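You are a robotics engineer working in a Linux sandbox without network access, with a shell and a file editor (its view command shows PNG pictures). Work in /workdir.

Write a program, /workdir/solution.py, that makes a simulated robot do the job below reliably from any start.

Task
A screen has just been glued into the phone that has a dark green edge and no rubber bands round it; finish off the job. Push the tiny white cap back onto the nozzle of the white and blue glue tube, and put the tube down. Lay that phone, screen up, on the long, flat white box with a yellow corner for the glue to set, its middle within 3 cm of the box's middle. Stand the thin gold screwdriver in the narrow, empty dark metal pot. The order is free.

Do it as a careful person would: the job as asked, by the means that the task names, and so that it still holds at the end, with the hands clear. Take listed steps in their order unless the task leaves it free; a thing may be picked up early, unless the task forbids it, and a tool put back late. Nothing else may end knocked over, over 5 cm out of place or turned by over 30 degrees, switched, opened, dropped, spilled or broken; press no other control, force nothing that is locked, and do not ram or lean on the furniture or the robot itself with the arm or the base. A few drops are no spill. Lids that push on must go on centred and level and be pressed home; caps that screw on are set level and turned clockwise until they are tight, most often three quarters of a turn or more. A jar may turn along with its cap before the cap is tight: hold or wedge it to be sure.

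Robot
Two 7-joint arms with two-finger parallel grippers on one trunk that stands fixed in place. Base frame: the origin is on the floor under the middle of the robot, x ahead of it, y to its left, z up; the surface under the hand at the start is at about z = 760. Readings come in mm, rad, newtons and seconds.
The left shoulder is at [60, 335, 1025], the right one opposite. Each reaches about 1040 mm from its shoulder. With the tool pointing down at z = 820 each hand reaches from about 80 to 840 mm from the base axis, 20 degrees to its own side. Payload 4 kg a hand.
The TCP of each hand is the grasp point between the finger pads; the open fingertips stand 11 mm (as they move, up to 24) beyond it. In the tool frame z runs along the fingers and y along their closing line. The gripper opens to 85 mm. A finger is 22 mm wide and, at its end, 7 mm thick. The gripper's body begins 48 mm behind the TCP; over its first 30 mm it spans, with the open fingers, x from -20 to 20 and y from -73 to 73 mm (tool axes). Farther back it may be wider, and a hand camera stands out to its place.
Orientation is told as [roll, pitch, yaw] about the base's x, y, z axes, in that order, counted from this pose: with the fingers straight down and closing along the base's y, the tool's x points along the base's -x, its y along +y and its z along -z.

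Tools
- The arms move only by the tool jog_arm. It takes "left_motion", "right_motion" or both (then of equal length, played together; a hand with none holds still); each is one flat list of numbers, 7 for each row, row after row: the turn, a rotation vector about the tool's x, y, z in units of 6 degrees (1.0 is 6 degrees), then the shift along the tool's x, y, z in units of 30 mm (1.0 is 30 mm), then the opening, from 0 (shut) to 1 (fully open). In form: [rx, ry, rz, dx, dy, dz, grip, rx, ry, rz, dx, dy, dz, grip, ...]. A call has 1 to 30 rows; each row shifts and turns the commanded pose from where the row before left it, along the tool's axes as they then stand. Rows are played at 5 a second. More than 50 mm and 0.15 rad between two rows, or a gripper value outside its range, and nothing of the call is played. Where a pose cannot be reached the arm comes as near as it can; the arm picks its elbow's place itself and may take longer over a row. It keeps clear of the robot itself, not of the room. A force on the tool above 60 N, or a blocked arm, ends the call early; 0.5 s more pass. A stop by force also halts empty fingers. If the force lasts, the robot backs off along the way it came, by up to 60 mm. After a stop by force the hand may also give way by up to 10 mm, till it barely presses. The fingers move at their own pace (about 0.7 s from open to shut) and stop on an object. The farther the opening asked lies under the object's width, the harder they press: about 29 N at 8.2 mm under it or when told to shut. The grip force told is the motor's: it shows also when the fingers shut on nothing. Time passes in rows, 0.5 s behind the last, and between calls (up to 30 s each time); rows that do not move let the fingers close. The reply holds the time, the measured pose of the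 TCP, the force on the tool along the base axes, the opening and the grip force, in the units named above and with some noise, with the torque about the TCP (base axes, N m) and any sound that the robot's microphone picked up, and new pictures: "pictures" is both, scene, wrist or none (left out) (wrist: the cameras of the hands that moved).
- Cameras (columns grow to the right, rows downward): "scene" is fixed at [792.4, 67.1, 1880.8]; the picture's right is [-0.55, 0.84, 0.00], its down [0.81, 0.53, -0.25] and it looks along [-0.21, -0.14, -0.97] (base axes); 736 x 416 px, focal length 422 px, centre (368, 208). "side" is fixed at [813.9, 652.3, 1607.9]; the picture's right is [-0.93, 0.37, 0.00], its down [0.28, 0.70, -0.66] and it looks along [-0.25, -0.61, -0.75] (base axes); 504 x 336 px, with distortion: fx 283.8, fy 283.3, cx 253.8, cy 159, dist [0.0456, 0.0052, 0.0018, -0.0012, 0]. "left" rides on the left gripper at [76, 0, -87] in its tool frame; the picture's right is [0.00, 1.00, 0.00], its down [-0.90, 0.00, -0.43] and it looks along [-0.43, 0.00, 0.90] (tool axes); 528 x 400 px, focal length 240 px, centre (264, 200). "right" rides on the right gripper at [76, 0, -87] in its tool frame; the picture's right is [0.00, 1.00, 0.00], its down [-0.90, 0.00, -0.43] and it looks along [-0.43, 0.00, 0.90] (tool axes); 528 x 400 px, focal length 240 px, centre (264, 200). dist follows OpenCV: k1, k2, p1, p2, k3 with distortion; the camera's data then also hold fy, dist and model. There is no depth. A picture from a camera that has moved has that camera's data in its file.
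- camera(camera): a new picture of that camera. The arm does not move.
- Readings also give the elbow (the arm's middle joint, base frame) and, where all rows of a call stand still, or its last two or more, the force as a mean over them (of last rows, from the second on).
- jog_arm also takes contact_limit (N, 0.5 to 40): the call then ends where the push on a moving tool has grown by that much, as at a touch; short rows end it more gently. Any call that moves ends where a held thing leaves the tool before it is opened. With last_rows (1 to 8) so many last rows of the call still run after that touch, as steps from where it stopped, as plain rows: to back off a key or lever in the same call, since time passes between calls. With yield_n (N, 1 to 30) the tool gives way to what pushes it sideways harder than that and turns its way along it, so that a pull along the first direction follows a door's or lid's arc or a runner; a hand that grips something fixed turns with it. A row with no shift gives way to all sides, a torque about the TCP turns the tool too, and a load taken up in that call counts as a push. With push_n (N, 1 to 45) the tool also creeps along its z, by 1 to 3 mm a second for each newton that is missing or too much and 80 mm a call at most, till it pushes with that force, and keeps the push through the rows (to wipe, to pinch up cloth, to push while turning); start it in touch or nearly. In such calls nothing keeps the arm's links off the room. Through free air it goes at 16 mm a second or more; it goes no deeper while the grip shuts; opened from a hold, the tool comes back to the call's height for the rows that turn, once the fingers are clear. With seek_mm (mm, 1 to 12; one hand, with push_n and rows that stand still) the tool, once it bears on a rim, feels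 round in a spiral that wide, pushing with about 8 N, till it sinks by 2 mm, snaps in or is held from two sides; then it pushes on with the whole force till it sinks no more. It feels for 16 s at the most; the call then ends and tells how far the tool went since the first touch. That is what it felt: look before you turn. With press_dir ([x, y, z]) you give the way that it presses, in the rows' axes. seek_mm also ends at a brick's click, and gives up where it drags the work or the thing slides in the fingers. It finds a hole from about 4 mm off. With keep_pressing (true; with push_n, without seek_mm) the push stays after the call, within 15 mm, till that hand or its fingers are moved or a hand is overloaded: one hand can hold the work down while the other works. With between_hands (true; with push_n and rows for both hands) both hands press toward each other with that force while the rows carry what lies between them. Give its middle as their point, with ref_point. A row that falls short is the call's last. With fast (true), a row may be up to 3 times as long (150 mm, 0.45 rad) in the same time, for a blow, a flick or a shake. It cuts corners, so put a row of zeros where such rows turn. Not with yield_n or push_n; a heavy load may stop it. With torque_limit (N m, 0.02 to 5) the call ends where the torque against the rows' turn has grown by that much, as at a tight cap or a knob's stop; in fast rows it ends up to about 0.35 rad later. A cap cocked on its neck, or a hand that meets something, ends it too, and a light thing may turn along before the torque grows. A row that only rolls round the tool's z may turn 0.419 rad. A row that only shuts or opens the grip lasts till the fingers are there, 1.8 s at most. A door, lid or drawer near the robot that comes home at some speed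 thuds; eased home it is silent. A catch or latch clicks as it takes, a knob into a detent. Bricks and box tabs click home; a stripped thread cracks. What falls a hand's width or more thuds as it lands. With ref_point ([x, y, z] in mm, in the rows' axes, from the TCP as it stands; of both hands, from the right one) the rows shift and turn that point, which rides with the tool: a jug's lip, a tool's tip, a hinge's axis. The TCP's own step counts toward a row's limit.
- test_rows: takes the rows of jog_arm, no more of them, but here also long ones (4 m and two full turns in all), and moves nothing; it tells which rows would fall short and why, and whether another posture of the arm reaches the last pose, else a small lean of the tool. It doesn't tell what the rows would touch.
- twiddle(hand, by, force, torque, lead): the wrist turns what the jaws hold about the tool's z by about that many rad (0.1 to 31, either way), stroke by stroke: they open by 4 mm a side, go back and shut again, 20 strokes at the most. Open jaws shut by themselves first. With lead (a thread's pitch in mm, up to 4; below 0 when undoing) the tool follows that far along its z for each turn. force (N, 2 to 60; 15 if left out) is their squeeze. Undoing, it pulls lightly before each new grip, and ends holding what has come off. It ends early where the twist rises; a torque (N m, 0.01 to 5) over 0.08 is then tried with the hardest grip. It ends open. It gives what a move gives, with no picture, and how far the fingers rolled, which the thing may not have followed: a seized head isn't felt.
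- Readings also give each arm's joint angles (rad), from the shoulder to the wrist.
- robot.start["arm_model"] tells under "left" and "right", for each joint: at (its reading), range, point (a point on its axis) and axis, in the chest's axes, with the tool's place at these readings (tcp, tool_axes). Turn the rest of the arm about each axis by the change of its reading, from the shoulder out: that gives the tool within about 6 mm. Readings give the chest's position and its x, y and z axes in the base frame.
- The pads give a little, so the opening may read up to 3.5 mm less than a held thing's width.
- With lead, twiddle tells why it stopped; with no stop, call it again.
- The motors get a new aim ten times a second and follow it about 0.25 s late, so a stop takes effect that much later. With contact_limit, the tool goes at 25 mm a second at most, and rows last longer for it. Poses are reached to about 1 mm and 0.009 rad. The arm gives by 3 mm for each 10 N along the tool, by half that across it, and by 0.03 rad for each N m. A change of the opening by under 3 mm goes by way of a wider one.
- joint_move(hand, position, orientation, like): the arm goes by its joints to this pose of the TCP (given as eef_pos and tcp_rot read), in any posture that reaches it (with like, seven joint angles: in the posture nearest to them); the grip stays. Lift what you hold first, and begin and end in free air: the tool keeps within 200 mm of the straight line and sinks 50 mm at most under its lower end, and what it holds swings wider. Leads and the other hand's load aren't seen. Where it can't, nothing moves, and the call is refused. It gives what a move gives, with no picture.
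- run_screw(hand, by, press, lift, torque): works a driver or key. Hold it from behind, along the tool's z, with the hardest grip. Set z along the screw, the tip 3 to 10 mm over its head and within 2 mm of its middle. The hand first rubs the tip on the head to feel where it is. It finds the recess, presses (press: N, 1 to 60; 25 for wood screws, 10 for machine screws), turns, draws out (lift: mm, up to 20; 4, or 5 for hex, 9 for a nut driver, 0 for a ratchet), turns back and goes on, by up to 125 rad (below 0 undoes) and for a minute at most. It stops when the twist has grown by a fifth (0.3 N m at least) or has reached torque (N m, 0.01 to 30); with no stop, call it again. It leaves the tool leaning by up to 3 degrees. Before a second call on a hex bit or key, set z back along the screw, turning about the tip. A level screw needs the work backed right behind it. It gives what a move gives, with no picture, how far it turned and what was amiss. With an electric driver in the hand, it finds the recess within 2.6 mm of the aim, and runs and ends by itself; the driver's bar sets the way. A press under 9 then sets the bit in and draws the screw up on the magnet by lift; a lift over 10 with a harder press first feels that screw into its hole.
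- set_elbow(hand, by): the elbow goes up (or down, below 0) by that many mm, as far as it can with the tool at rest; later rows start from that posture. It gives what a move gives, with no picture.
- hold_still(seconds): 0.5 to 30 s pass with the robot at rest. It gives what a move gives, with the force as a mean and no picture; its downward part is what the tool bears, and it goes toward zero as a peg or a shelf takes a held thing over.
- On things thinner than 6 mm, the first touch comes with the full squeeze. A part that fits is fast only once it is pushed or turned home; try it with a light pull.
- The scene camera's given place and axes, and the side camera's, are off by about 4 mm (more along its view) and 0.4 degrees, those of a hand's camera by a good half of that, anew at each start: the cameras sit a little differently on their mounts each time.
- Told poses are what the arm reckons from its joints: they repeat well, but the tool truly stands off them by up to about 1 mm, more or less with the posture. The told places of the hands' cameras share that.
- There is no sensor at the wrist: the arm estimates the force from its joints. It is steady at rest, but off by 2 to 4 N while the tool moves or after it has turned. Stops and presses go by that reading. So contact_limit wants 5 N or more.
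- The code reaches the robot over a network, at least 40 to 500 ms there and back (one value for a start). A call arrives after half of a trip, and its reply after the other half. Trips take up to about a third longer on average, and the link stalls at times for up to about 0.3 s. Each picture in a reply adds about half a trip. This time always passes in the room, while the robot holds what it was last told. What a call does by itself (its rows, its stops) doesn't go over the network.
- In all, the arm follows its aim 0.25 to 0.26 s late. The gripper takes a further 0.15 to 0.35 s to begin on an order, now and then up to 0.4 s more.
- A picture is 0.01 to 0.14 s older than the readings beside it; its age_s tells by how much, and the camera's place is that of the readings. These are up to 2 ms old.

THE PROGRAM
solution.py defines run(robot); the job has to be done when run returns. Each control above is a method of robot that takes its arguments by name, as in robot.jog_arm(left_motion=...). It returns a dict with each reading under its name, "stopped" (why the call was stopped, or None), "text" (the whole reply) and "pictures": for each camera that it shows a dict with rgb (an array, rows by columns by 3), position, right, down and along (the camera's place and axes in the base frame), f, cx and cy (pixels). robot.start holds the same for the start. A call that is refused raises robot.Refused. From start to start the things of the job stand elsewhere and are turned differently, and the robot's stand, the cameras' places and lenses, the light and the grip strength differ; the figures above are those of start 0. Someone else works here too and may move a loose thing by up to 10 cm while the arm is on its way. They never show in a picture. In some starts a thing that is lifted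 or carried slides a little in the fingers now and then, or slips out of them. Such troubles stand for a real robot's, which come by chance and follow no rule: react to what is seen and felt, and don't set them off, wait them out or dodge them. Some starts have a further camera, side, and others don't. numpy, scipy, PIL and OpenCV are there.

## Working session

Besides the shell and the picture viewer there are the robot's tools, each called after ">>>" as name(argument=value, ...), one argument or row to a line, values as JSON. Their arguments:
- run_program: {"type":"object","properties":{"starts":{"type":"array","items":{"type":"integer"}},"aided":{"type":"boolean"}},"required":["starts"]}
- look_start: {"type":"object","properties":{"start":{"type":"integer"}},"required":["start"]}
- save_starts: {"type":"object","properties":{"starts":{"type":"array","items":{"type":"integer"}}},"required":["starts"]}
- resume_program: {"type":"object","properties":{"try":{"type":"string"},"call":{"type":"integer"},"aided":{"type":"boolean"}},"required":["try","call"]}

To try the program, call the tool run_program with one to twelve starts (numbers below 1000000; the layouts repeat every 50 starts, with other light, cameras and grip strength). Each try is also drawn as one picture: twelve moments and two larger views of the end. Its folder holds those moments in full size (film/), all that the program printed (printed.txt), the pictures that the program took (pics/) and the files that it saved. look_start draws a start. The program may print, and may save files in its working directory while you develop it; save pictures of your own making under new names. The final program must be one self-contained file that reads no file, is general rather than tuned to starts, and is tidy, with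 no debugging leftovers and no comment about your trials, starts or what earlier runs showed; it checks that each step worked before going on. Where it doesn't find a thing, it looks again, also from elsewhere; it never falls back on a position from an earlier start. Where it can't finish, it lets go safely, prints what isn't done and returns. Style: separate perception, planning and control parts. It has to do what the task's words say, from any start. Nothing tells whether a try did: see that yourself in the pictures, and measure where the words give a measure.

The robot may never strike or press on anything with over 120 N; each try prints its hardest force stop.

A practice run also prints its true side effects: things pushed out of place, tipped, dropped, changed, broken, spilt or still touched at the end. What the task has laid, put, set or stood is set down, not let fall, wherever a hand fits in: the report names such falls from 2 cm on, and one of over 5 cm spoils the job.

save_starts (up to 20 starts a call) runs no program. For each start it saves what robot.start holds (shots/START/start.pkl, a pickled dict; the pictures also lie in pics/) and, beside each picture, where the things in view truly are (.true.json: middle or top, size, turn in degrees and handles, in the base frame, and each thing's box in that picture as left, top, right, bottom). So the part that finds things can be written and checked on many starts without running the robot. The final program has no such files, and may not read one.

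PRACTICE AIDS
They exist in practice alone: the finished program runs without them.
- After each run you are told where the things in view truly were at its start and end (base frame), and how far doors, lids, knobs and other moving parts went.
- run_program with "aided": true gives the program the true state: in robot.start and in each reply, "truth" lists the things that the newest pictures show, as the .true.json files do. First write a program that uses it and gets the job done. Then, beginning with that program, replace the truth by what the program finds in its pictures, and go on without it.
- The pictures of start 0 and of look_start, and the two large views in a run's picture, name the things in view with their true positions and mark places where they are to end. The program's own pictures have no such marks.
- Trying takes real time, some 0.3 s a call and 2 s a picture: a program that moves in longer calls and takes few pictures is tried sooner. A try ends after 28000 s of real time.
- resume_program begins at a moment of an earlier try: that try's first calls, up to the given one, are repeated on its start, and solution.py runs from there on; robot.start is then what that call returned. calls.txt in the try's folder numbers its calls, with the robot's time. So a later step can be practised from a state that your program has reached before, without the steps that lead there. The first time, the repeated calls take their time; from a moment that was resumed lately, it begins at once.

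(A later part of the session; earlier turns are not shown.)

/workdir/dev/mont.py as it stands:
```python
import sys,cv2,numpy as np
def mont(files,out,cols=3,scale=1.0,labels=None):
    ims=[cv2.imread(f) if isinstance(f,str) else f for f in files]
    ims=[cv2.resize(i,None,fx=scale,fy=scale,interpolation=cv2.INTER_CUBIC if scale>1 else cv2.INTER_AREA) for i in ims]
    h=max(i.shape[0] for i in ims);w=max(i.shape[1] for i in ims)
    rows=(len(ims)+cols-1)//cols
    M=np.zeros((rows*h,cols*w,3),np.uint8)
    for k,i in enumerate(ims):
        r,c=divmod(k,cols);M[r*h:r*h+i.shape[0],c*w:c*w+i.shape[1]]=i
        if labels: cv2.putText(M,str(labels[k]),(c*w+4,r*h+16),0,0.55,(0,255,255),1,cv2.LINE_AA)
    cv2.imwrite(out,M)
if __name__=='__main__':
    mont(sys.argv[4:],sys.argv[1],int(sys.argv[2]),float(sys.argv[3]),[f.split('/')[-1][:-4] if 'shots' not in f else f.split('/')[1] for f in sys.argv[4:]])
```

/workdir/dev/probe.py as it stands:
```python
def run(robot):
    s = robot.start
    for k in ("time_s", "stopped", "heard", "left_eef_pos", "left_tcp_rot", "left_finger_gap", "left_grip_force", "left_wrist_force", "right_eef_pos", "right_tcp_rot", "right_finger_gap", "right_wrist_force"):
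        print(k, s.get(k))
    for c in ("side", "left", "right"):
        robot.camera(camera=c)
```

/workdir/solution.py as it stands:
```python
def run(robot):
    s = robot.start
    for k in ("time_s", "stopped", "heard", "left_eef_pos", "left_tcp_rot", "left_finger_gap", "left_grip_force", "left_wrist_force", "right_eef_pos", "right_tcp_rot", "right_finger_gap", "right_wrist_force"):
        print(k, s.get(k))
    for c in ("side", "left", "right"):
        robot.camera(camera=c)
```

```bash
cd /workdir; cp dev/solution_044.py solution.py; ls runs/045_start91/pics; python3 - <<'E'
import sys,cv2,json,glob
sys.path.insert(0,'dev')
from mont import mont
fs=sorted(glob.glob('runs/045_start91/pics/*.png'))[-3:]
mont([cv2.resize(cv2.imread(f),(528,400)) for f in fs],'/tmp/a.png',3,1.2,[f.split('/')[-1] for f in fs])
E
cat src/05_things*; grep -n "def tube_grasp" -A28 src/22_plan*; grep -n "def capping" -A50 src/22_plan*; grep -n "def cap_tool" -A14 src/22_plan*
```

```text
060_side.json
060_side.png
061_left.json
061_left.png
062_right.json
062_right.png
# Length, width and height of each thing. Its x axis runs along its length: to the nozzle, the tip or the mouth.
SIZES = {"tube": (102, 42, 24), "cap": (18, 11, 11), "driver": (100, 8, 8),
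         "phone": (158, 74, 8), "box": (190, 95, 18), "pot": (32, 32, 70)}
# A tapering thing lies with its x axis rising by this angle and its middle at this height.
TAPERS = {"tube": (np.radians(6), 8.0), "cap": (np.radians(5), 5.0)}
POT_FLOOR = 3.0


@dataclass
class Thing:
    name: str
    pose: np.ndarray
    size: tuple

    @classmethod
    def lying(cls, name, place, yaw, base=BENCH_Z):
        size, rotation = SIZES[name], turn(Z, yaw)
        height = size[2] / 2
        if name in TAPERS:
            rise, height = TAPERS[name]
            rotation = rotation @ turn(Y, -rise)
        return cls(name, frame([place[0], place[1], base + height], rotation), size)

    @classmethod
    def standing(cls, name, place, yaw=0.0, base=BENCH_Z):
        size = SIZES[name]
        return cls(name, frame([place[0], place[1], base + size[0] / 2], turn(Z, yaw) @ turn(Y, np.pi / 2)), size)

    def resting(self, place, yaw):
        """The same thing, the same way up, elsewhere on the bench."""
        return (Thing.standing if self.upright else Thing.lying)(self.name, place, yaw)

    def at(self, pose):
        return Thing(self.name, pose, self.size)

    @property
    def centre(self):
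        return self.pose[:3, 3]

    @property
    def axis(self):
        return self.pose[:3, 0]

    @property
    def front(self):
        return self.centre + self.axis * self.size[0] / 2

    @property
    def yaw(self):
        return np.arctan2(-self.pose[0, 1], self.pose[1, 1])

    @property
    def upright(self):
        return abs(self.axis[2]) > 0.7

    @property
    def raised(self):
        """Whether it rests, wholly or in part, on something else than the bench."""
        return self.centre[2] > self.resting(self.centre, self.yaw).centre[2] + 0.5

    def corners(self):
        return apply(self.pose, np.array(list(itertools.product((-0.5, 0.5), repeat=3))) * self.size)

    def points(self):
        grid = [np.linspace(-s / 2, s / 2, 2 + int(s / 12)) for s in self.size]
        return apply(self.pose, np.array(list(itertools.product(*grid))))

    def distance(self, points):
        outside = np.abs((points - self.centre) @ self.pose[:3, :3]) - np.array(self.size) / 2
        return np.linalg.norm(np.maximum(outside, 0), axis=-1) + np.minimum(outside.max(-1), 0)


def cap_seat(tube_pose):
    """The pose of the cap when it sits on the tube."""
    return tube_pose @ frame([(SIZES["tube"][0] + SIZES["cap"][0]) / 2, 0, 0], turn(Z, np.pi))


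def turned_over(pose):
    """The pose of a thing with its other face counted as the upper one."""
    return pose @ frame([0, 0, 0], turn(X, np.pi))


def hand_parts(gap):
    """The hand as prisms in the tool frame, each given by two rectangles (x from, x to, y from, y to, z).

    The first two are the finger pads.
    """
    tip, half = finger_reach(gap), gap / 2
    knuckle = 46 + 27 * gap / FULL_GAP
    finger = [[(-11, 11, half, half + 7.5, tip), (-11, 11, half, half + 7.5, tip - 38)],
              [(-9, 9, half + 7, half + 12, tip - 9), (-11, 11, half + 7, half + 18, tip - 38)],
              [(-19, 19, half + 2, half + 21, tip - 38), (-20, 20, 8, knuckle, -62)]]
    parts = [[(a, b, s * c, s * d, z) for a, b, c, d, z in part] for part in finger for s in (1, -1)]
    for rectangle, near, far in [((-20, 20, -knuckle, knuckle), -57, -78), ((-34, 34, -34, 34), -78, -310),
                                 ((38, 101, -14, 14), -76, -112), ((38, 87, -48, 48), -137, -165),
                                 ((-58, -38, -15, 15), -77, -115)]:
        parts.append([(*rectangle, near), (*rectangle, far)])
    return [np.array([[[(x, y, r[4]) for y in r[2:4]] for x in r[:2]] for r in part], float) for part in parts]


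223:    def tube_grasp(self, tube):
224-        """A grasp for the left hand that leaves the nozzle free and in its camera's view, or None."""
225-        return next(iter(self.grasps(tube, ["left"], -5, [tube.yaw + np.pi], range(0, 41, 5), 0)), None)
226-
227-    def capping(self, cap, tube_grasp):
228-        """A grasp for the right hand that leaves the cap's mouth free, and the meeting that follows it, or None."""
229-        if cap.upright:
230-            choices = [(0, np.radians(range(0, 360, 15)), leans) for leans in ((0, 5, 10), (15, 20, 25, 30))]
231-        else:
232-            choices = [(-4.5, [cap.yaw + off], (0, 5, -5)) for off in (0, np.pi)]
233-        for along, yaws, leans in choices:
234-            grasps = self.without("tube").grasps(cap, ["right"], along, yaws, leans, 0)
235-            if grasps and (meeting := self.meeting(tube_grasp, grasps[0])):
236-                return grasps[0], *meeting
237-        return None
238-
239-    def driver_grasps(self, driver):
240-        """Grasps at the handle's end, with the tip in the camera's view."""
241-        return self.grasps(driver, SIDES, -36, [driver.yaw], range(20, 51, 5), 30)
242-
243-    def placement(self, grasp, targets, ignore=(), rise=HOVER):
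244-        """The best of the (thing's pose, cost) targets for this grasp, as (cost, thing's pose)."""
245-        tools = [grasp.tool_for(pose) for pose, _ in targets]
246-        costs = self.costs(grasp.side, tools, GRIPS[grasp.thing.name].opening, [grasp.thing.name, *ignore], rise)
247-        costs += [cost for _, cost in targets]
248-        return costs.min(), targets[costs.argmin()][0]
249-
250-    def transfer(self, grasps, place):
251-        """The grasp that is best both for picking and for the placement that place(grasp) finds, or None."""
227:    def capping(self, cap, tube_grasp):
228-        """A grasp for the right hand that leaves the cap's mouth free, and the meeting that follows it, or None."""
229-        if cap.upright:
230-            choices = [(0, np.radians(range(0, 360, 15)), leans) for leans in ((0, 5, 10), (15, 20, 25, 30))]
231-        else:
232-            choices = [(-4.5, [cap.yaw + off], (0, 5, -5)) for off in (0, np.pi)]
233-        for along, yaws, leans in choices:
234-            grasps = self.without("tube").grasps(cap, ["right"], along, yaws, leans, 0)
235-            if grasps and (meeting := self.meeting(tube_grasp, grasps[0])):
236-                return grasps[0], *meeting
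237-        return None
238-
239-    def driver_grasps(self, driver):
240-        """Grasps at the handle's end, with the tip in the camera's view."""
241-        return self.grasps(driver, SIDES, -36, [driver.yaw], range(20, 51, 5), 30)
242-
243-    def placement(self, grasp, targets, ignore=(), rise=HOVER):
244-        """The best of the (thing's pose, cost) targets for this grasp, as (cost, thing's pose)."""
245-        tools = [grasp.tool_for(pose) for pose, _ in targets]
246-        costs = self.costs(grasp.side, tools, GRIPS[grasp.thing.name].opening, [grasp.thing.name, *ignore], rise)
247-        costs += [cost for _, cost in targets]
248-        return costs.min(), targets[costs.argmin()][0]
249-
250-    def transfer(self, grasps, place):
251-        """The grasp that is best both for picking and for the placement that place(grasp) finds, or None."""
252-        totals = [grasp.cost + place(grasp)[0] for grasp in grasps]
253-        return grasps[int(np.argmin(totals))] if totals and min(totals) < np.inf else None
254-
255-    def into_pot(self, grasp):
256-        pot = self.bench["pot"]
257-        targets = [(Thing.standing("driver", pot.centre, yaw, BENCH_Z + POT_FLOOR).pose, 0.0)
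258-                   for yaw in np.radians(range(0, 360, 12))]
259-        return self.placement(grasp, targets, ["pot"], rise=95)
260-
261-    def onto_box(self, grasp):
262-        box = self.bench["box"]
263-        targets = [(Thing.lying("phone", box.centre, box.yaw + off, BENCH_Z + box.size[2]).pose,
264-                    1.5 * abs(wrap(off, np.pi))) for off in np.radians(range(0, 360, 6))]
265-        return self.placement(grasp, targets, ["box"], rise=45)
266-
267-    def driver_grasp(self, driver):
268-        return self.transfer(self.driver_grasps(driver), self.into_pot)
269-
270-    def phone_grasp(self, phone):
271-        return self.transfer(self.middle_grasps(phone), self.onto_box) if self.bench.is_on_wood(phone) else None
272-
273-    def meeting(self, tube_grasp, cap_grasp):
274-        """Where the cap is pushed onto the tube, as the poses of the two when joined, or None.
275-
276-        It is as low, as far from the bench's edges and as near to where the cap is taken as can be.
277-        """
315:    def cap_tool(tube, cap_grasp, back, offset):
316-        """The tool pose that holds the cap's mouth in line with the nozzle, this far before its seat.
317-
318-        The offset runs across the nozzle, along the finger pads.
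319-        """
320-        cap = cap_grasp.thing
321-        rotation = axes_from(-tube.axis, cap.pose[:3, 1]) @ axes_from(X, Y).T
322-        tool = cap_grasp.tool_for(frame(tube.front + tube.axis * (cap.size[0] / 2 + back), rotation))
323-        return shifted(tool, np.cross(tube.axis, tool[:3, 1]) * offset)
324-
325-    def free_places(self, thing, yaws, near):
326-        """The thing as it would rest on free places of the bench, those near this point first."""
327-        spots = [(self.bench.near_edge + depth, y) for depth in range(70, 221, 30) for y in range(-420, 421, 30)]
328-        spots.sort(key=lambda spot: np.linalg.norm(spot - near[:2]))
329-        places = (thing.resting(spot, yaw) for spot, yaw in itertools.product(spots, yaws))
```

View /tmp/a.png

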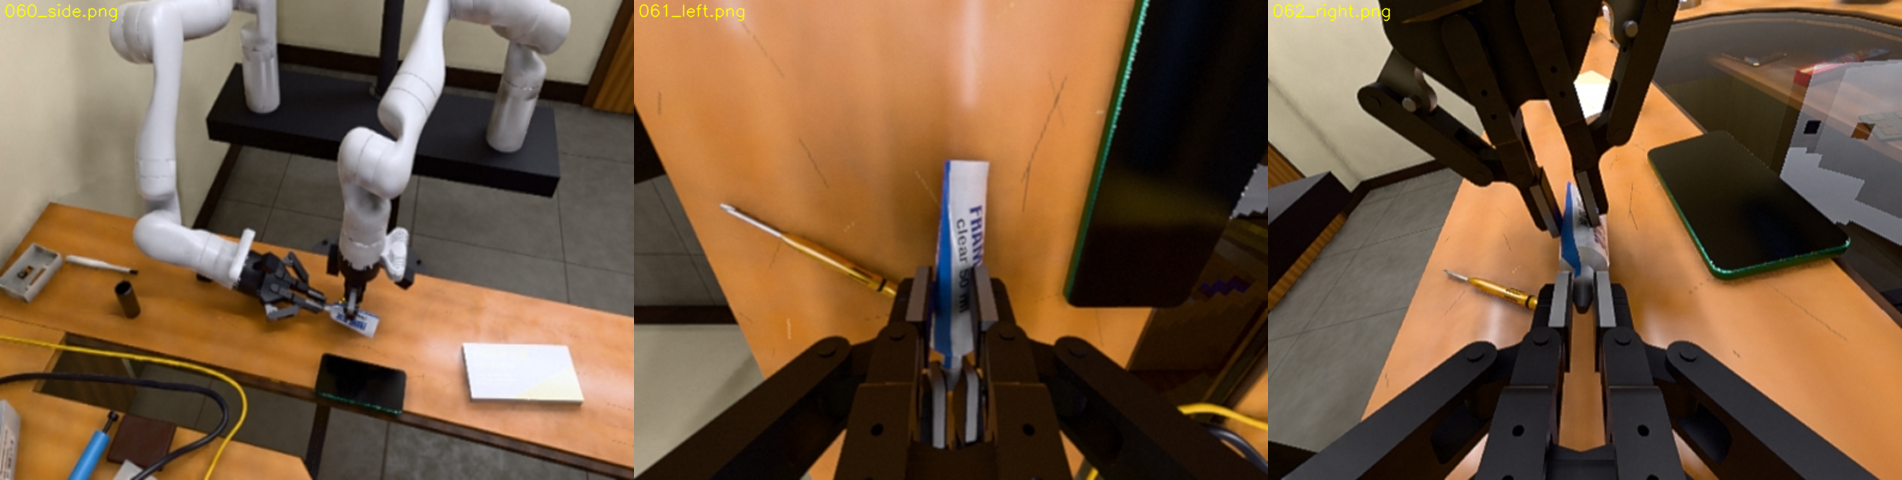

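```bash
cd /workdir; cat src/00_base* | sed -n 1,75p; grep -n "GRIPS =" -B16 -A10 src/*; grep -n "def anywhere" -A26 src/22_plan*; grep -n "def find_held" -A45 src/1*; grep -n "def parking" -A8 src/22_plan*; grep -n "def meeting" -A42 src/22_plan*
```

```text
"""Finish a phone repair: cap the glue tube, stand the screwdriver in its pot, lay the phone on its box.

Lengths are in mm and angles in radians. Poses are 4 x 4 matrices, in the base frame unless named otherwise.
The file has four parts: perception, planning, control and the job that strings them together.
"""
import copy
import functools
import itertools
import re
from dataclasses import dataclass, field, replace

import cv2
import numpy as np
from scipy import ndimage, optimize, spatial
from scipy.spatial.transform import Rotation, Slerp

BENCH_Z = 760.0
SIDES = ("left", "right")
OUTWARD = {"left": 1, "right": -1}
X, Y, Z = np.eye(3)
TOOL_DOWN = np.diag([-1.0, 1.0, -1.0])
FULL_GAP = 85.0
CAMERA_MOUNT = np.array([76.0, 0.0, -87.0])
CAMERA_AXIS = np.array([-0.43, 0.0, 0.9])


class Trouble(Exception):
    """A step did not work out."""


class Slip(Trouble):
    """A thing has left the fingers."""

    def __init__(self, thing):
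        super().__init__(f"the {thing.name} is not in the fingers")
        self.thing = thing


def unit(v):
    v = np.asarray(v, float)
    return v / np.linalg.norm(v, axis=-1, keepdims=True)


def turn(axis, angle):
    return Rotation.from_rotvec(unit(axis) * angle).as_matrix()


def turn_vector(rotation):
    return Rotation.from_matrix(rotation).as_rotvec()


def heading(yaw):
    return np.array([np.cos(yaw), np.sin(yaw), 0.0])


def wrap(angle, period=2 * np.pi):
    return (angle + period / 2) % period - period / 2


def frame(position, rotation=np.eye(3)):
    pose = np.eye(4)
    pose[:3, :3], pose[:3, 3] = rotation, position
    return pose


def axes_from(z, x):
    """The rotation with this z axis whose x axis comes nearest to the given one."""
    z = unit(z)
    x = unit(x - z * (x @ z))
    return np.column_stack([x, np.cross(z, x), z])


def shifted(pose, by):
    return frame(pose[:3, 3] + by, pose[:3, :3])

src/22_plan.py-34-
src/22_plan.py-35-@dataclass
src/22_plan.py-36-class Grip:
src/22_plan.py-37-    """How a kind of thing is held: its width there, the range of gaps that mean it is held, the opening to come
src/22_plan.py-38-    with, the fingertips' height over its support, and the opening that is asked while it is carried."""
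src/22_plan.py-39-    width: float
src/22_plan.py-40-    least: float
src/22_plan.py-41-    most: float
src/22_plan.py-42-    opening: float
src/22_plan.py-43-    floor: float
src/22_plan.py-44-    squeeze: float = 0.0
src/22_plan.py-45-
src/22_plan.py-46-
src/22_plan.py-47-# Thin things are taken with the fingertips aimed this far up, so that they surely rest on the bench.
src/22_plan.py-48-TOUCH_DOWN = -2.3
src/22_plan.py-49-# The cap is carried lightly: a hard squeeze would shoot such a cone far away if it slipped.
src/22_plan.py:50:GRIPS = {"tube": Grip(35, 15, 45, 56, -0.3), "cap": Grip(10.5, 9.7, 14, 24, 1.0, squeeze=8.7),
src/22_plan.py-51-         "driver": Grip(7, 2.5, 12, 26, TOUCH_DOWN), "phone": Grip(74, 60, 79, 85, -0.3)}
src/22_plan.py-52-HOVER = 60.0
src/22_plan.py-53-# How far before its seat the cap is held for a last look.
src/22_plan.py-54-STANDOFF = 50.0
src/22_plan.py-55-
src/22_plan.py-56-
src/22_plan.py-57-@dataclass
src/22_plan.py-58-class Grasp:
src/22_plan.py-59-    side: str
src/22_plan.py-60-    tool: np.ndarray
400:    def anywhere(self, grasp, origin):
401-        """A pose in which a held thing can be put down: where it came from, or else on a free place nearby."""
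402-        cost, pose = self.near_home(grasp, origin)
403-        places = self.free_places(origin, origin.yaw + np.radians([0, 45, -45, 90, -90]), grasp.thing.centre)
404-        while cost == np.inf:
405-            targets = [(place.pose, k / 20) for k, place in enumerate(itertools.islice(places, 20))]
406-            if not targets:
407-                return origin.pose
408-            cost, pose = self.placement(grasp, targets)
409-        return pose
410-
411-    def push(self, thing, suits):
412-        """A push with shut fingers after which a lying thing suits, or else at least lies nearer or more freely."""
413-        def room(stage):
414-            return self.bench.distance(stage.points(), [thing.name])
415-
416-        def merit(stage):
417-            freedom = np.interp(room(stage), [-30, 30, 80], [-30, 30, 45])
418-            return freedom - max(stage.centre[0] - self.bench.near_edge - 130, 0)
419-
420-        fallback, most, space = None, merit(thing) + 3, min(6, room(thing) - 1.5)
421-        for touches in pushing_spots(thing):
422-            for distance, (touch, way) in itertools.product((25, 40, 55, 70, 90, 110), touches):
423-                sweep = slide(thing, touch, way * distance)
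424-                if not all(self.bench.has_room(stage, space, margin=0) for stage in sweep):
425-                    continue
426-                done = suits(sweep[-1]) and suits(sweep[-2])
src/12_eyes.py:337:def find_held(thing, tool, views):
src/12_eyes.py-338-    """A held thing as it now sits in the fingers, which keep it centred while it may slide and turn between them."""
src/12_eyes.py-339-    x, y, z = tool[:3, :3].T
src/12_eyes.py-340-    pivot = frame(apply(tool, [0, 0, 15]), thing.pose[:3, :3])
src/12_eyes.py-341-    offset = np.linalg.inv(pivot) @ thing.pose
src/12_eyes.py-342-    if thing.name == "cap":
src/12_eyes.py-343-        # A cone is squeezed out along its axis.
src/12_eyes.py-344-        ways = twists([8 * thing.axis, 2 * y], [0.05 * y])
src/12_eyes.py-345-    else:
src/12_eyes.py-346-        ways = twists([5 * x, 5 * z, 2 * y], [0.1 * y] + [0.08 * z] * (thing.name == "tube"))
src/12_eyes.py-347-    pose, quality = fit_outline([apply(offset, part) for part in SHAPES[thing.name]], pivot, views, ways)
src/12_eyes.py-348-    NOTE(thing.name, thing.at(pose @ offset), quality)
src/12_eyes.py-349-    if quality < (0.16 if thing.name == "cap" else 0.11):
src/12_eyes.py-350-        return thing
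src/12_eyes.py-351-    return thing.at(shifted(pose, y * (y @ (pivot - pose)[:3, 3])) @ offset)
src/12_eyes.py-352-
src/12_eyes.py-353-
src/12_eyes.py-354-def sight_nozzle(tube, view):
src/12_eyes.py-355-    """The tube, shifted across the line of sight to where the camera of the hand with the cap shows its nozzle."""
src/12_eyes.py-356-    across = axes_from(tube.front - view.position, view.axes[0])[:, :2].T
src/12_eyes.py-357-    parts = [*SHAPES["tube"], lathe((50.9, 4.5), (51, 4.5))]
src/12_eyes.py-358-    pose, quality = fit_outline(parts, tube.pose, [view], twists(5 * across), hidden_by=None)
src/12_eyes.py-359-    NOTE("nozzle", tube, quality, *across @ (pose - tube.pose)[:3, 3])
src/12_eyes.py-360-    return tube.at(pose) if quality > 0.15 else tube
src/12_eyes.py-361-
src/12_eyes.py-362-
148:    def parking(side):
149-        return frame([440, OUTWARD[side] * 430, BENCH_Z + 240], leaning(0, 0.2))
150-
151-    def route(self, side, start, joints, end, gap, load=None, ignore=(), squeeze_by=True):
152-        """A clear path between two poses that keeps the wrist within its range, or None.
153-
154-        What is carried stays as level as it is, unless that swings it out over the floor or overbends the wrist.
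155-        """
156-        def awkwardness(line):
273:    def meeting(self, tube_grasp, cap_grasp):
274-        """Where the cap is pushed onto the tube, as the poses of the two when joined, or None.
275-
276-        It is as low, as far from the bench's edges and as near to where the cap is taken as can be.
277-        """
278-        strains, tubes, caps = stances(tube_grasp, cap_grasp)
279-        (cap_x, cap_y, _), edge = cap_grasp.thing.centre, self.bench.near_edge
280-        places = sorted(((abs(depth - Bench.DEPTH / 2) + abs(y - cap_y) / 3 + height) / 120,
281-                         edge + depth, y, BENCH_Z + height)
282-                        for depth in (65, 100, 135, 170) for y in range(-200, 241, 55) for height in (50, 85, 130)
283-                        if np.hypot(edge + depth - cap_x, y - cap_y) > 90)
284-        best, least = None, np.inf
285-        for remoteness, *mouth in places:
286-            move = frame(mouth)
287-            costs = strains + remoteness
288-            for side, grasp, poses, back in (("left", tube_grasp, tubes, 0), ("right", cap_grasp, caps, 0),
289-                                             ("right", cap_grasp, caps, STANDOFF)):
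290-                if (hopeful := costs < least - 0.2).any():
291-                    tools = grasp.tool_for(move @ poses[hopeful] @ frame([-back, 0, 0]))
292-                    gap = GRIPS[grasp.thing.name].opening
293-                    costs[hopeful] += self.costs(side, tools, gap, ["tube", "cap"], rise=20, least=15)
294-            for k in np.argsort(costs)[:20]:
295-                if costs[k] < least - 0.2 and self.can_meet(tube_grasp, move @ tubes[k], cap_grasp, move @ caps[k]):
296-                    best, least = (move @ tubes[k], move @ caps[k]), costs[k]
297-        return best
298-
299-    def can_meet(self, tube_grasp, tube_pose, cap_grasp, cap_pose):
300-        """Whether the left hand can wait with the tube while the right one takes the cap and brings it, staying low."""
301-        tube, lifted = tube_grasp.thing.at(tube_pose), shifted(cap_grasp.tool, Z * 35)
302-        if min(self.bench.distance(tube.points(), ["tube", "cap"]), tube.corners()[:, 2].min() - BENCH_Z) < 12:
303-            return False
304-        gap, waiting = GRIPS["cap"].opening, [tube, *hand_boxes(tube_grasp.tool_for(tube_pose), GRIPS["tube"].width)]
305-        coming = np.vstack([apply(shifted(lifted, Z * up), np.vstack(hand_points(gap))) for up in (-35, 40, 120)])
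306-        if Bench(clutter=waiting).distance(coming) < 35:
307-            return False
308-        end = cap_grasp.tool_for(cap_pose @ frame([-STANDOFF, 0, 0]))
309-        joints = self.kinematics["right"].solve(lifted)[0][0]
310-        load = apply(np.linalg.inv(cap_grasp.tool), cap_grasp.thing.points())
311-        path = self.among(waiting).route("right", lifted, joints, end, gap, load, ["tube", "cap"], squeeze_by=False)
312-        return path is not None and max(pose[2, 3] for pose in path) < max(lifted[2, 3], end[2, 3]) + 45
313-
314-    @staticmethod
315-    def cap_tool(tube, cap_grasp, back, offset):
```

```bash
cd /workdir; cp dev/probe.py solution.py
```

```text
(no output)
```

>>> resume_program(
  try="044_start91",
  call=52,
)

```text
start 91: the program ran to its end; ended at 126 s after 3 calls; force stops 0; side effects: glue tube was pushed out of place; picture: runs/046_start91/film.png
truly, at the start (base frame, mm): glue tube middle [650.0, -61.0, 768.0], turned -90.0 degrees; green phone middle [764.0, 68.0, 764.0], turned -90.0 degrees; screen box middle [686.0, 344.0, 769.0], turned 102.0 degrees; pentalobe screwdriver middle [586.0, 26.0, 764.0], turned -34.0 degrees; steel pot middle [727.0, -394.0, 795.0], turned 43.0 degrees; watch display middle [620.0, -280.0, 764.0], turned -90.0 degrees; glue cap middle [630.0, -150.0, 769.0], turned -90.0 degrees
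truly, at the end (base frame, mm): glue tube middle [557.0, 229.0, 768.0], turned 74.0 degrees; green phone middle [764.0, 68.0, 764.0], turned -90.0 degrees; screen box middle [686.0, 344.0, 769.0], turned 102.0 degrees; pentalobe screwdriver middle [586.0, 26.0, 764.0], turned -34.0 degrees; steel pot middle [727.0, -394.0, 795.0], turned 43.0 degrees; glue cap middle [499.0, 245.0, 774.0], turned 79.0 degrees; board brush middle [650.0, -499.0, 766.0], turned 0.0 degrees; watch display middle [620.0, -280.0, 764.0], turned -90.0 degrees; connector board middle [703.0, -609.0, 766.0], turned -6.0 degrees; camera parts box middle [700.0, -625.0, 772.0], turned -10.0 degrees; camera module middle [697.0, -641.0, 767.0], turned -14.0 degrees
truly, parts that move: solder sucker plunger slides from 0 (shut) to 24 (open) mm: -0 at the start, -0 to -0 on the way, -0 at the end
time_s 125.9
stopped None
heard None
left_eef_pos [603.8, 128.0, 895.9]
left_tcp_rot [0.007, -0.002, -1.951]
left_finger_gap 0.0
left_grip_force 32.0
left_wrist_force [0.9, 0.3, 0.4]
right_eef_pos [439.9, -429.9, 1000.1]
right_tcp_rot [0.004, 0.201, 3.14]
right_finger_gap 85.2
right_wrist_force [-1.1, -0.5, 1.5]
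```

```bash
cd /workdir; cp dev/solution_044.py solution.py; sed -n 148,222p src/22_plan.py; sed -n 325,410p src/22_plan.py
```

```text
    def parking(side):
        return frame([440, OUTWARD[side] * 430, BENCH_Z + 240], leaning(0, 0.2))

    def route(self, side, start, joints, end, gap, load=None, ignore=(), squeeze_by=True):
        """A clear path between two poses that keeps the wrist within its range, or None.

        What is carried stays as level as it is, unless that swings it out over the floor or overbends the wrist.
        """
        def awkwardness(line):
            poses = np.array([self.within_reach(side, pose) for pose in line])
            overhang = max(0, self.bench.near_edge + 10 - poses[:, 0, 3].min())
            return overhang + 10 * np.sum(kinematics.solve(poses)[1] < -0.05)

        kinematics = self.kinematics[side]
        yaw, roll = kinematics.turns_between(joints, kinematics.solve(end)[0][0])
        lines = [spun_path(start, end, yaw)]
        if load is not None and (excess := awkwardness(lines[0]) - 10) > 0:
            rolled = rolled_path(start, end, roll)
            if awkwardness(rolled) < excess:
                lines.insert(0, rolled)
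        paths = (self.raised_clear(side, line, gap, load, ignore, cramped)
                 for cramped in ((False, True) if squeeze_by else (False,)) for line in lines)
        return next(filter(None, paths), None)

    def raised_clear(self, side, line, gap, load, ignore, cramped):
        """The poses of a line, raised just as far as it takes to clear everything, or None.

        The path rises and sinks straight at its ends or, if they are cramped, gains height and room as it goes.
        """
        def room(pose):
            return self.clearance(pose, gap, ignore, load, self.SIDE_LIMIT + 30)

        start, end = line[0], line[-1]
        far = pose_gap(start, end)[0] > 60 or pose_gap(start, end)[1] > 0.3
        floor = BENCH_Z + (25 if load is not None or not far else 115)
        cloud = np.vstack([*hand_points(gap)] + ([] if load is None else [load]))
        lows = np.array([apply(pose, cloud)[:, 2].min() for pose in line])
        end_rooms = np.array([room(start), room(end)])
        needs, highest = np.full(len(line), 25.0 if far else min(15, end_rooms.min() - 1)), np.inf
        if cramped:
            from_ends = np.array([[pose_gap(pose, other)[0] for other in (start, end)] for pose in line])
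            needs = np.minimum(needs, (np.maximum(end_rooms - 4, 5) + from_ends / 8).min(1))
            highest = np.maximum(from_ends.min(1) - 40, BENCH_Z + 25 - lows)
        for lift in range(0, 161, 20):
            rises = np.maximum(np.minimum(floor + lift - lows, highest), 0)
            path = [self.within_reach(side, shifted(pose, Z * rise)) for pose, rise in zip(line, rises)]
            if all(room(pose) > need for pose, need in zip(path, needs)):
                return path + [end]
        return None

    def grasps(self, thing, sides, along, yaws, leans, liked_lean):
        """The grasps of a thing at a spot along its length, best first. Leans are in degrees."""
        grip, flat = GRIPS[thing.name], thing.resting(thing.centre, thing.yaw)
        floor = TOUCH_DOWN if thing.name == "cap" and not thing.upright else grip.floor
        choices = list(itertools.product(yaws, leans))
        tools = [thing.pose @ np.linalg.inv(flat.pose)
                 @ pinch_pose(flat.centre + flat.axis * along, yaw, np.radians(lean), grip.width, BENCH_Z + floor)
                 for yaw, lean in choices]
        # The fingertips may come right down on what a raised thing lies on.
        probes = [shifted(tool, Z * (4.5 - floor) * thing.raised) for tool in tools]
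        costs = {side: self.costs(side, probes, grip.opening, [thing.name], least=3) for side in sides}
        found = [Grasp(side, tool, thing, cost + abs(lean - liked_lean) / 60) for side in sides
                 for tool, (_, lean), cost in zip(tools, choices, costs[side]) if cost < np.inf]
        return sorted(found, key=lambda grasp: grasp.cost)

    def middle_grasps(self, thing):
        """Any grasp across a thing, as near to its middle as there is room for."""
        yaws = thing.yaw + np.radians(range(0, 360, 45 if thing.upright else 180))
        spots = {"tube": (10, 25, -8), "driver": (-12, 6, -36), "phone": (0, 22, -22, 40, -40), "cap": (0,)}
        for along in spots[thing.name]:
            grasps = self.grasps(thing, SIDES, along, yaws, range(-15, 51, 5), 0)
            if grasps:
                return grasps
        return []

    def free_places(self, thing, yaws, near):
        """The thing as it would rest on free places of the bench, those near this point first."""
        spots = [(self.bench.near_edge + depth, y) for depth in range(70, 221, 30) for y in range(-420, 421, 30)]
        spots.sort(key=lambda spot: np.linalg.norm(spot - near[:2]))
        places = (thing.resting(spot, yaw) for spot, yaw in itertools.product(spots, yaws))
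        return (place for place in places if self.bench.has_room(place, 22))

    def relocation(self, thing, suits):
        """A grasp and a free place on the bench from which the thing can be taken as suits(thing) demands."""
        grasps = self.middle_grasps(thing)
        near = 0.7 * np.array([self.bench.near_edge + 110, 0, BENCH_Z]) + 0.3 * thing.centre
        yaws = np.radians([0] if thing.upright else [45, 0, 90, 135, 180, 225, 270, 315])
        for goal in itertools.islice(self.free_places(thing, yaws, near), 200 if grasps else 0):
            if suits(goal):
                grasp = self.transfer(grasps, lambda grasp: self.placement(grasp, [(goal.pose, 0.0)]))
                if grasp:
                    return grasp, goal
        return None

    def unblocking(self, thing):
        """The relocation of a neighbour that keeps the hands from this thing, or None."""
        for name in sorted(GRIPS.keys() & self.bench.things.keys() - {thing.name}):
            neighbour = self.bench[name]
            if neighbour.distance(thing.points()).min() < 70:
                freed = self.without(name)
                if freed.middle_grasps(thing) or freed.push(thing, freed.middle_grasps):
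                    relocation = self.relocation(neighbour, lambda goal: thing.distance(goal.points()).min() > 110)
                    if relocation:
                        return relocation
        return None

    def near_home(self, grasp, home):
        """The best placement of a thing on, or just beside, the place where it used to rest."""
        targets = []
        for dx, dy, off in itertools.product((0, -18, 18), (0, -18, 18), (0, -0.2, 0.2)):
            place = home.resting(home.centre + [dx, dy, 0], home.yaw + off)
            if self.bench.distance(place.points(), [home.name]) > 8:
                targets.append((place.pose, np.hypot(dx, dy) / 30 + 2 * abs(off)))
        return self.placement(grasp, targets) if targets else (np.inf, None)

    def homeward_grasp(self, thing, home):
        return self.transfer(self.middle_grasps(thing), lambda grasp: self.near_home(grasp, home))

    def turnover(self, tube, home):
        """How the tube is passed from hand to hand so that it can be laid at home on its other face, or None.

        Returns the giving hand's grasp, the tube's pose between the hands, and the taking hand's grasp.
        """
        for sides, spots in itertools.product((SIDES, SIDES[::-1]), ((-15, 24), (24, -15))):
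            gives, takes = (self.grasps(thing, [side], spot, [thing.yaw + np.pi], range(0, 41, 5), 15)[:3]
                            for thing, side, spot in zip((tube, home), sides, spots))
            for give, take in itertools.product(gives, takes):
                if can_share(give, take) and (pose := self.passing(give, take)) is not None:
                    return give, pose, take
        return None

    def passing(self, give, take):
        """The easiest pose, nozzle up and low over the bench, in which the tube can change hands, or None."""
        planner, gap = self.without("tube"), GRIPS["tube"].opening
        for height in (75, 105, 140):
            choices = list(itertools.product((70, 105, 140), range(-220, 221, 55), (0, -0.5, 0.5), (0, 0.45, 0.9)))
            poses = np.array([frame([self.bench.near_edge + depth, y, BENCH_Z + height],
                                    turn(Z, yaw) @ axes_from(Y * OUTWARD[give.side], turn(Y, -tilt) @ Z))
                              for depth, y, yaw, tilt in choices])
            costs = np.abs(np.subtract(choices, [120, give.thing.centre[1], 0, 0.45])) @ [0.01, 0.002, 1, 0.5]
            costs[[planner.bench.distance(give.thing.at(pose).points()) < 20 for pose in poses]] = np.inf
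            for side, tools in ((give.side, give.tool_for(poses)), (take.side, take.tool_for(turned_over(poses)))):
                for back in (0, HOVER):
                    if (hopeful := costs < np.inf).any():
                        costs[hopeful] += planner.costs(side, [drawn_back(tool, back) for tool in tools[hopeful]],
                                                        gap, rise=20, least=20)
            if costs.min() < np.inf:
                return poses[costs.argmin()]
        return None

    def anywhere(self, grasp, origin):
        """A pose in which a held thing can be put down: where it came from, or else on a free place nearby."""
        cost, pose = self.near_home(grasp, origin)
        places = self.free_places(origin, origin.yaw + np.radians([0, 45, -45, 90, -90]), grasp.thing.centre)
        while cost == np.inf:
            targets = [(place.pose, k / 20) for k, place in enumerate(itertools.islice(places, 20))]
            if not targets:
                return origin.pose
            cost, pose = self.placement(grasp, targets)
        return pose
```

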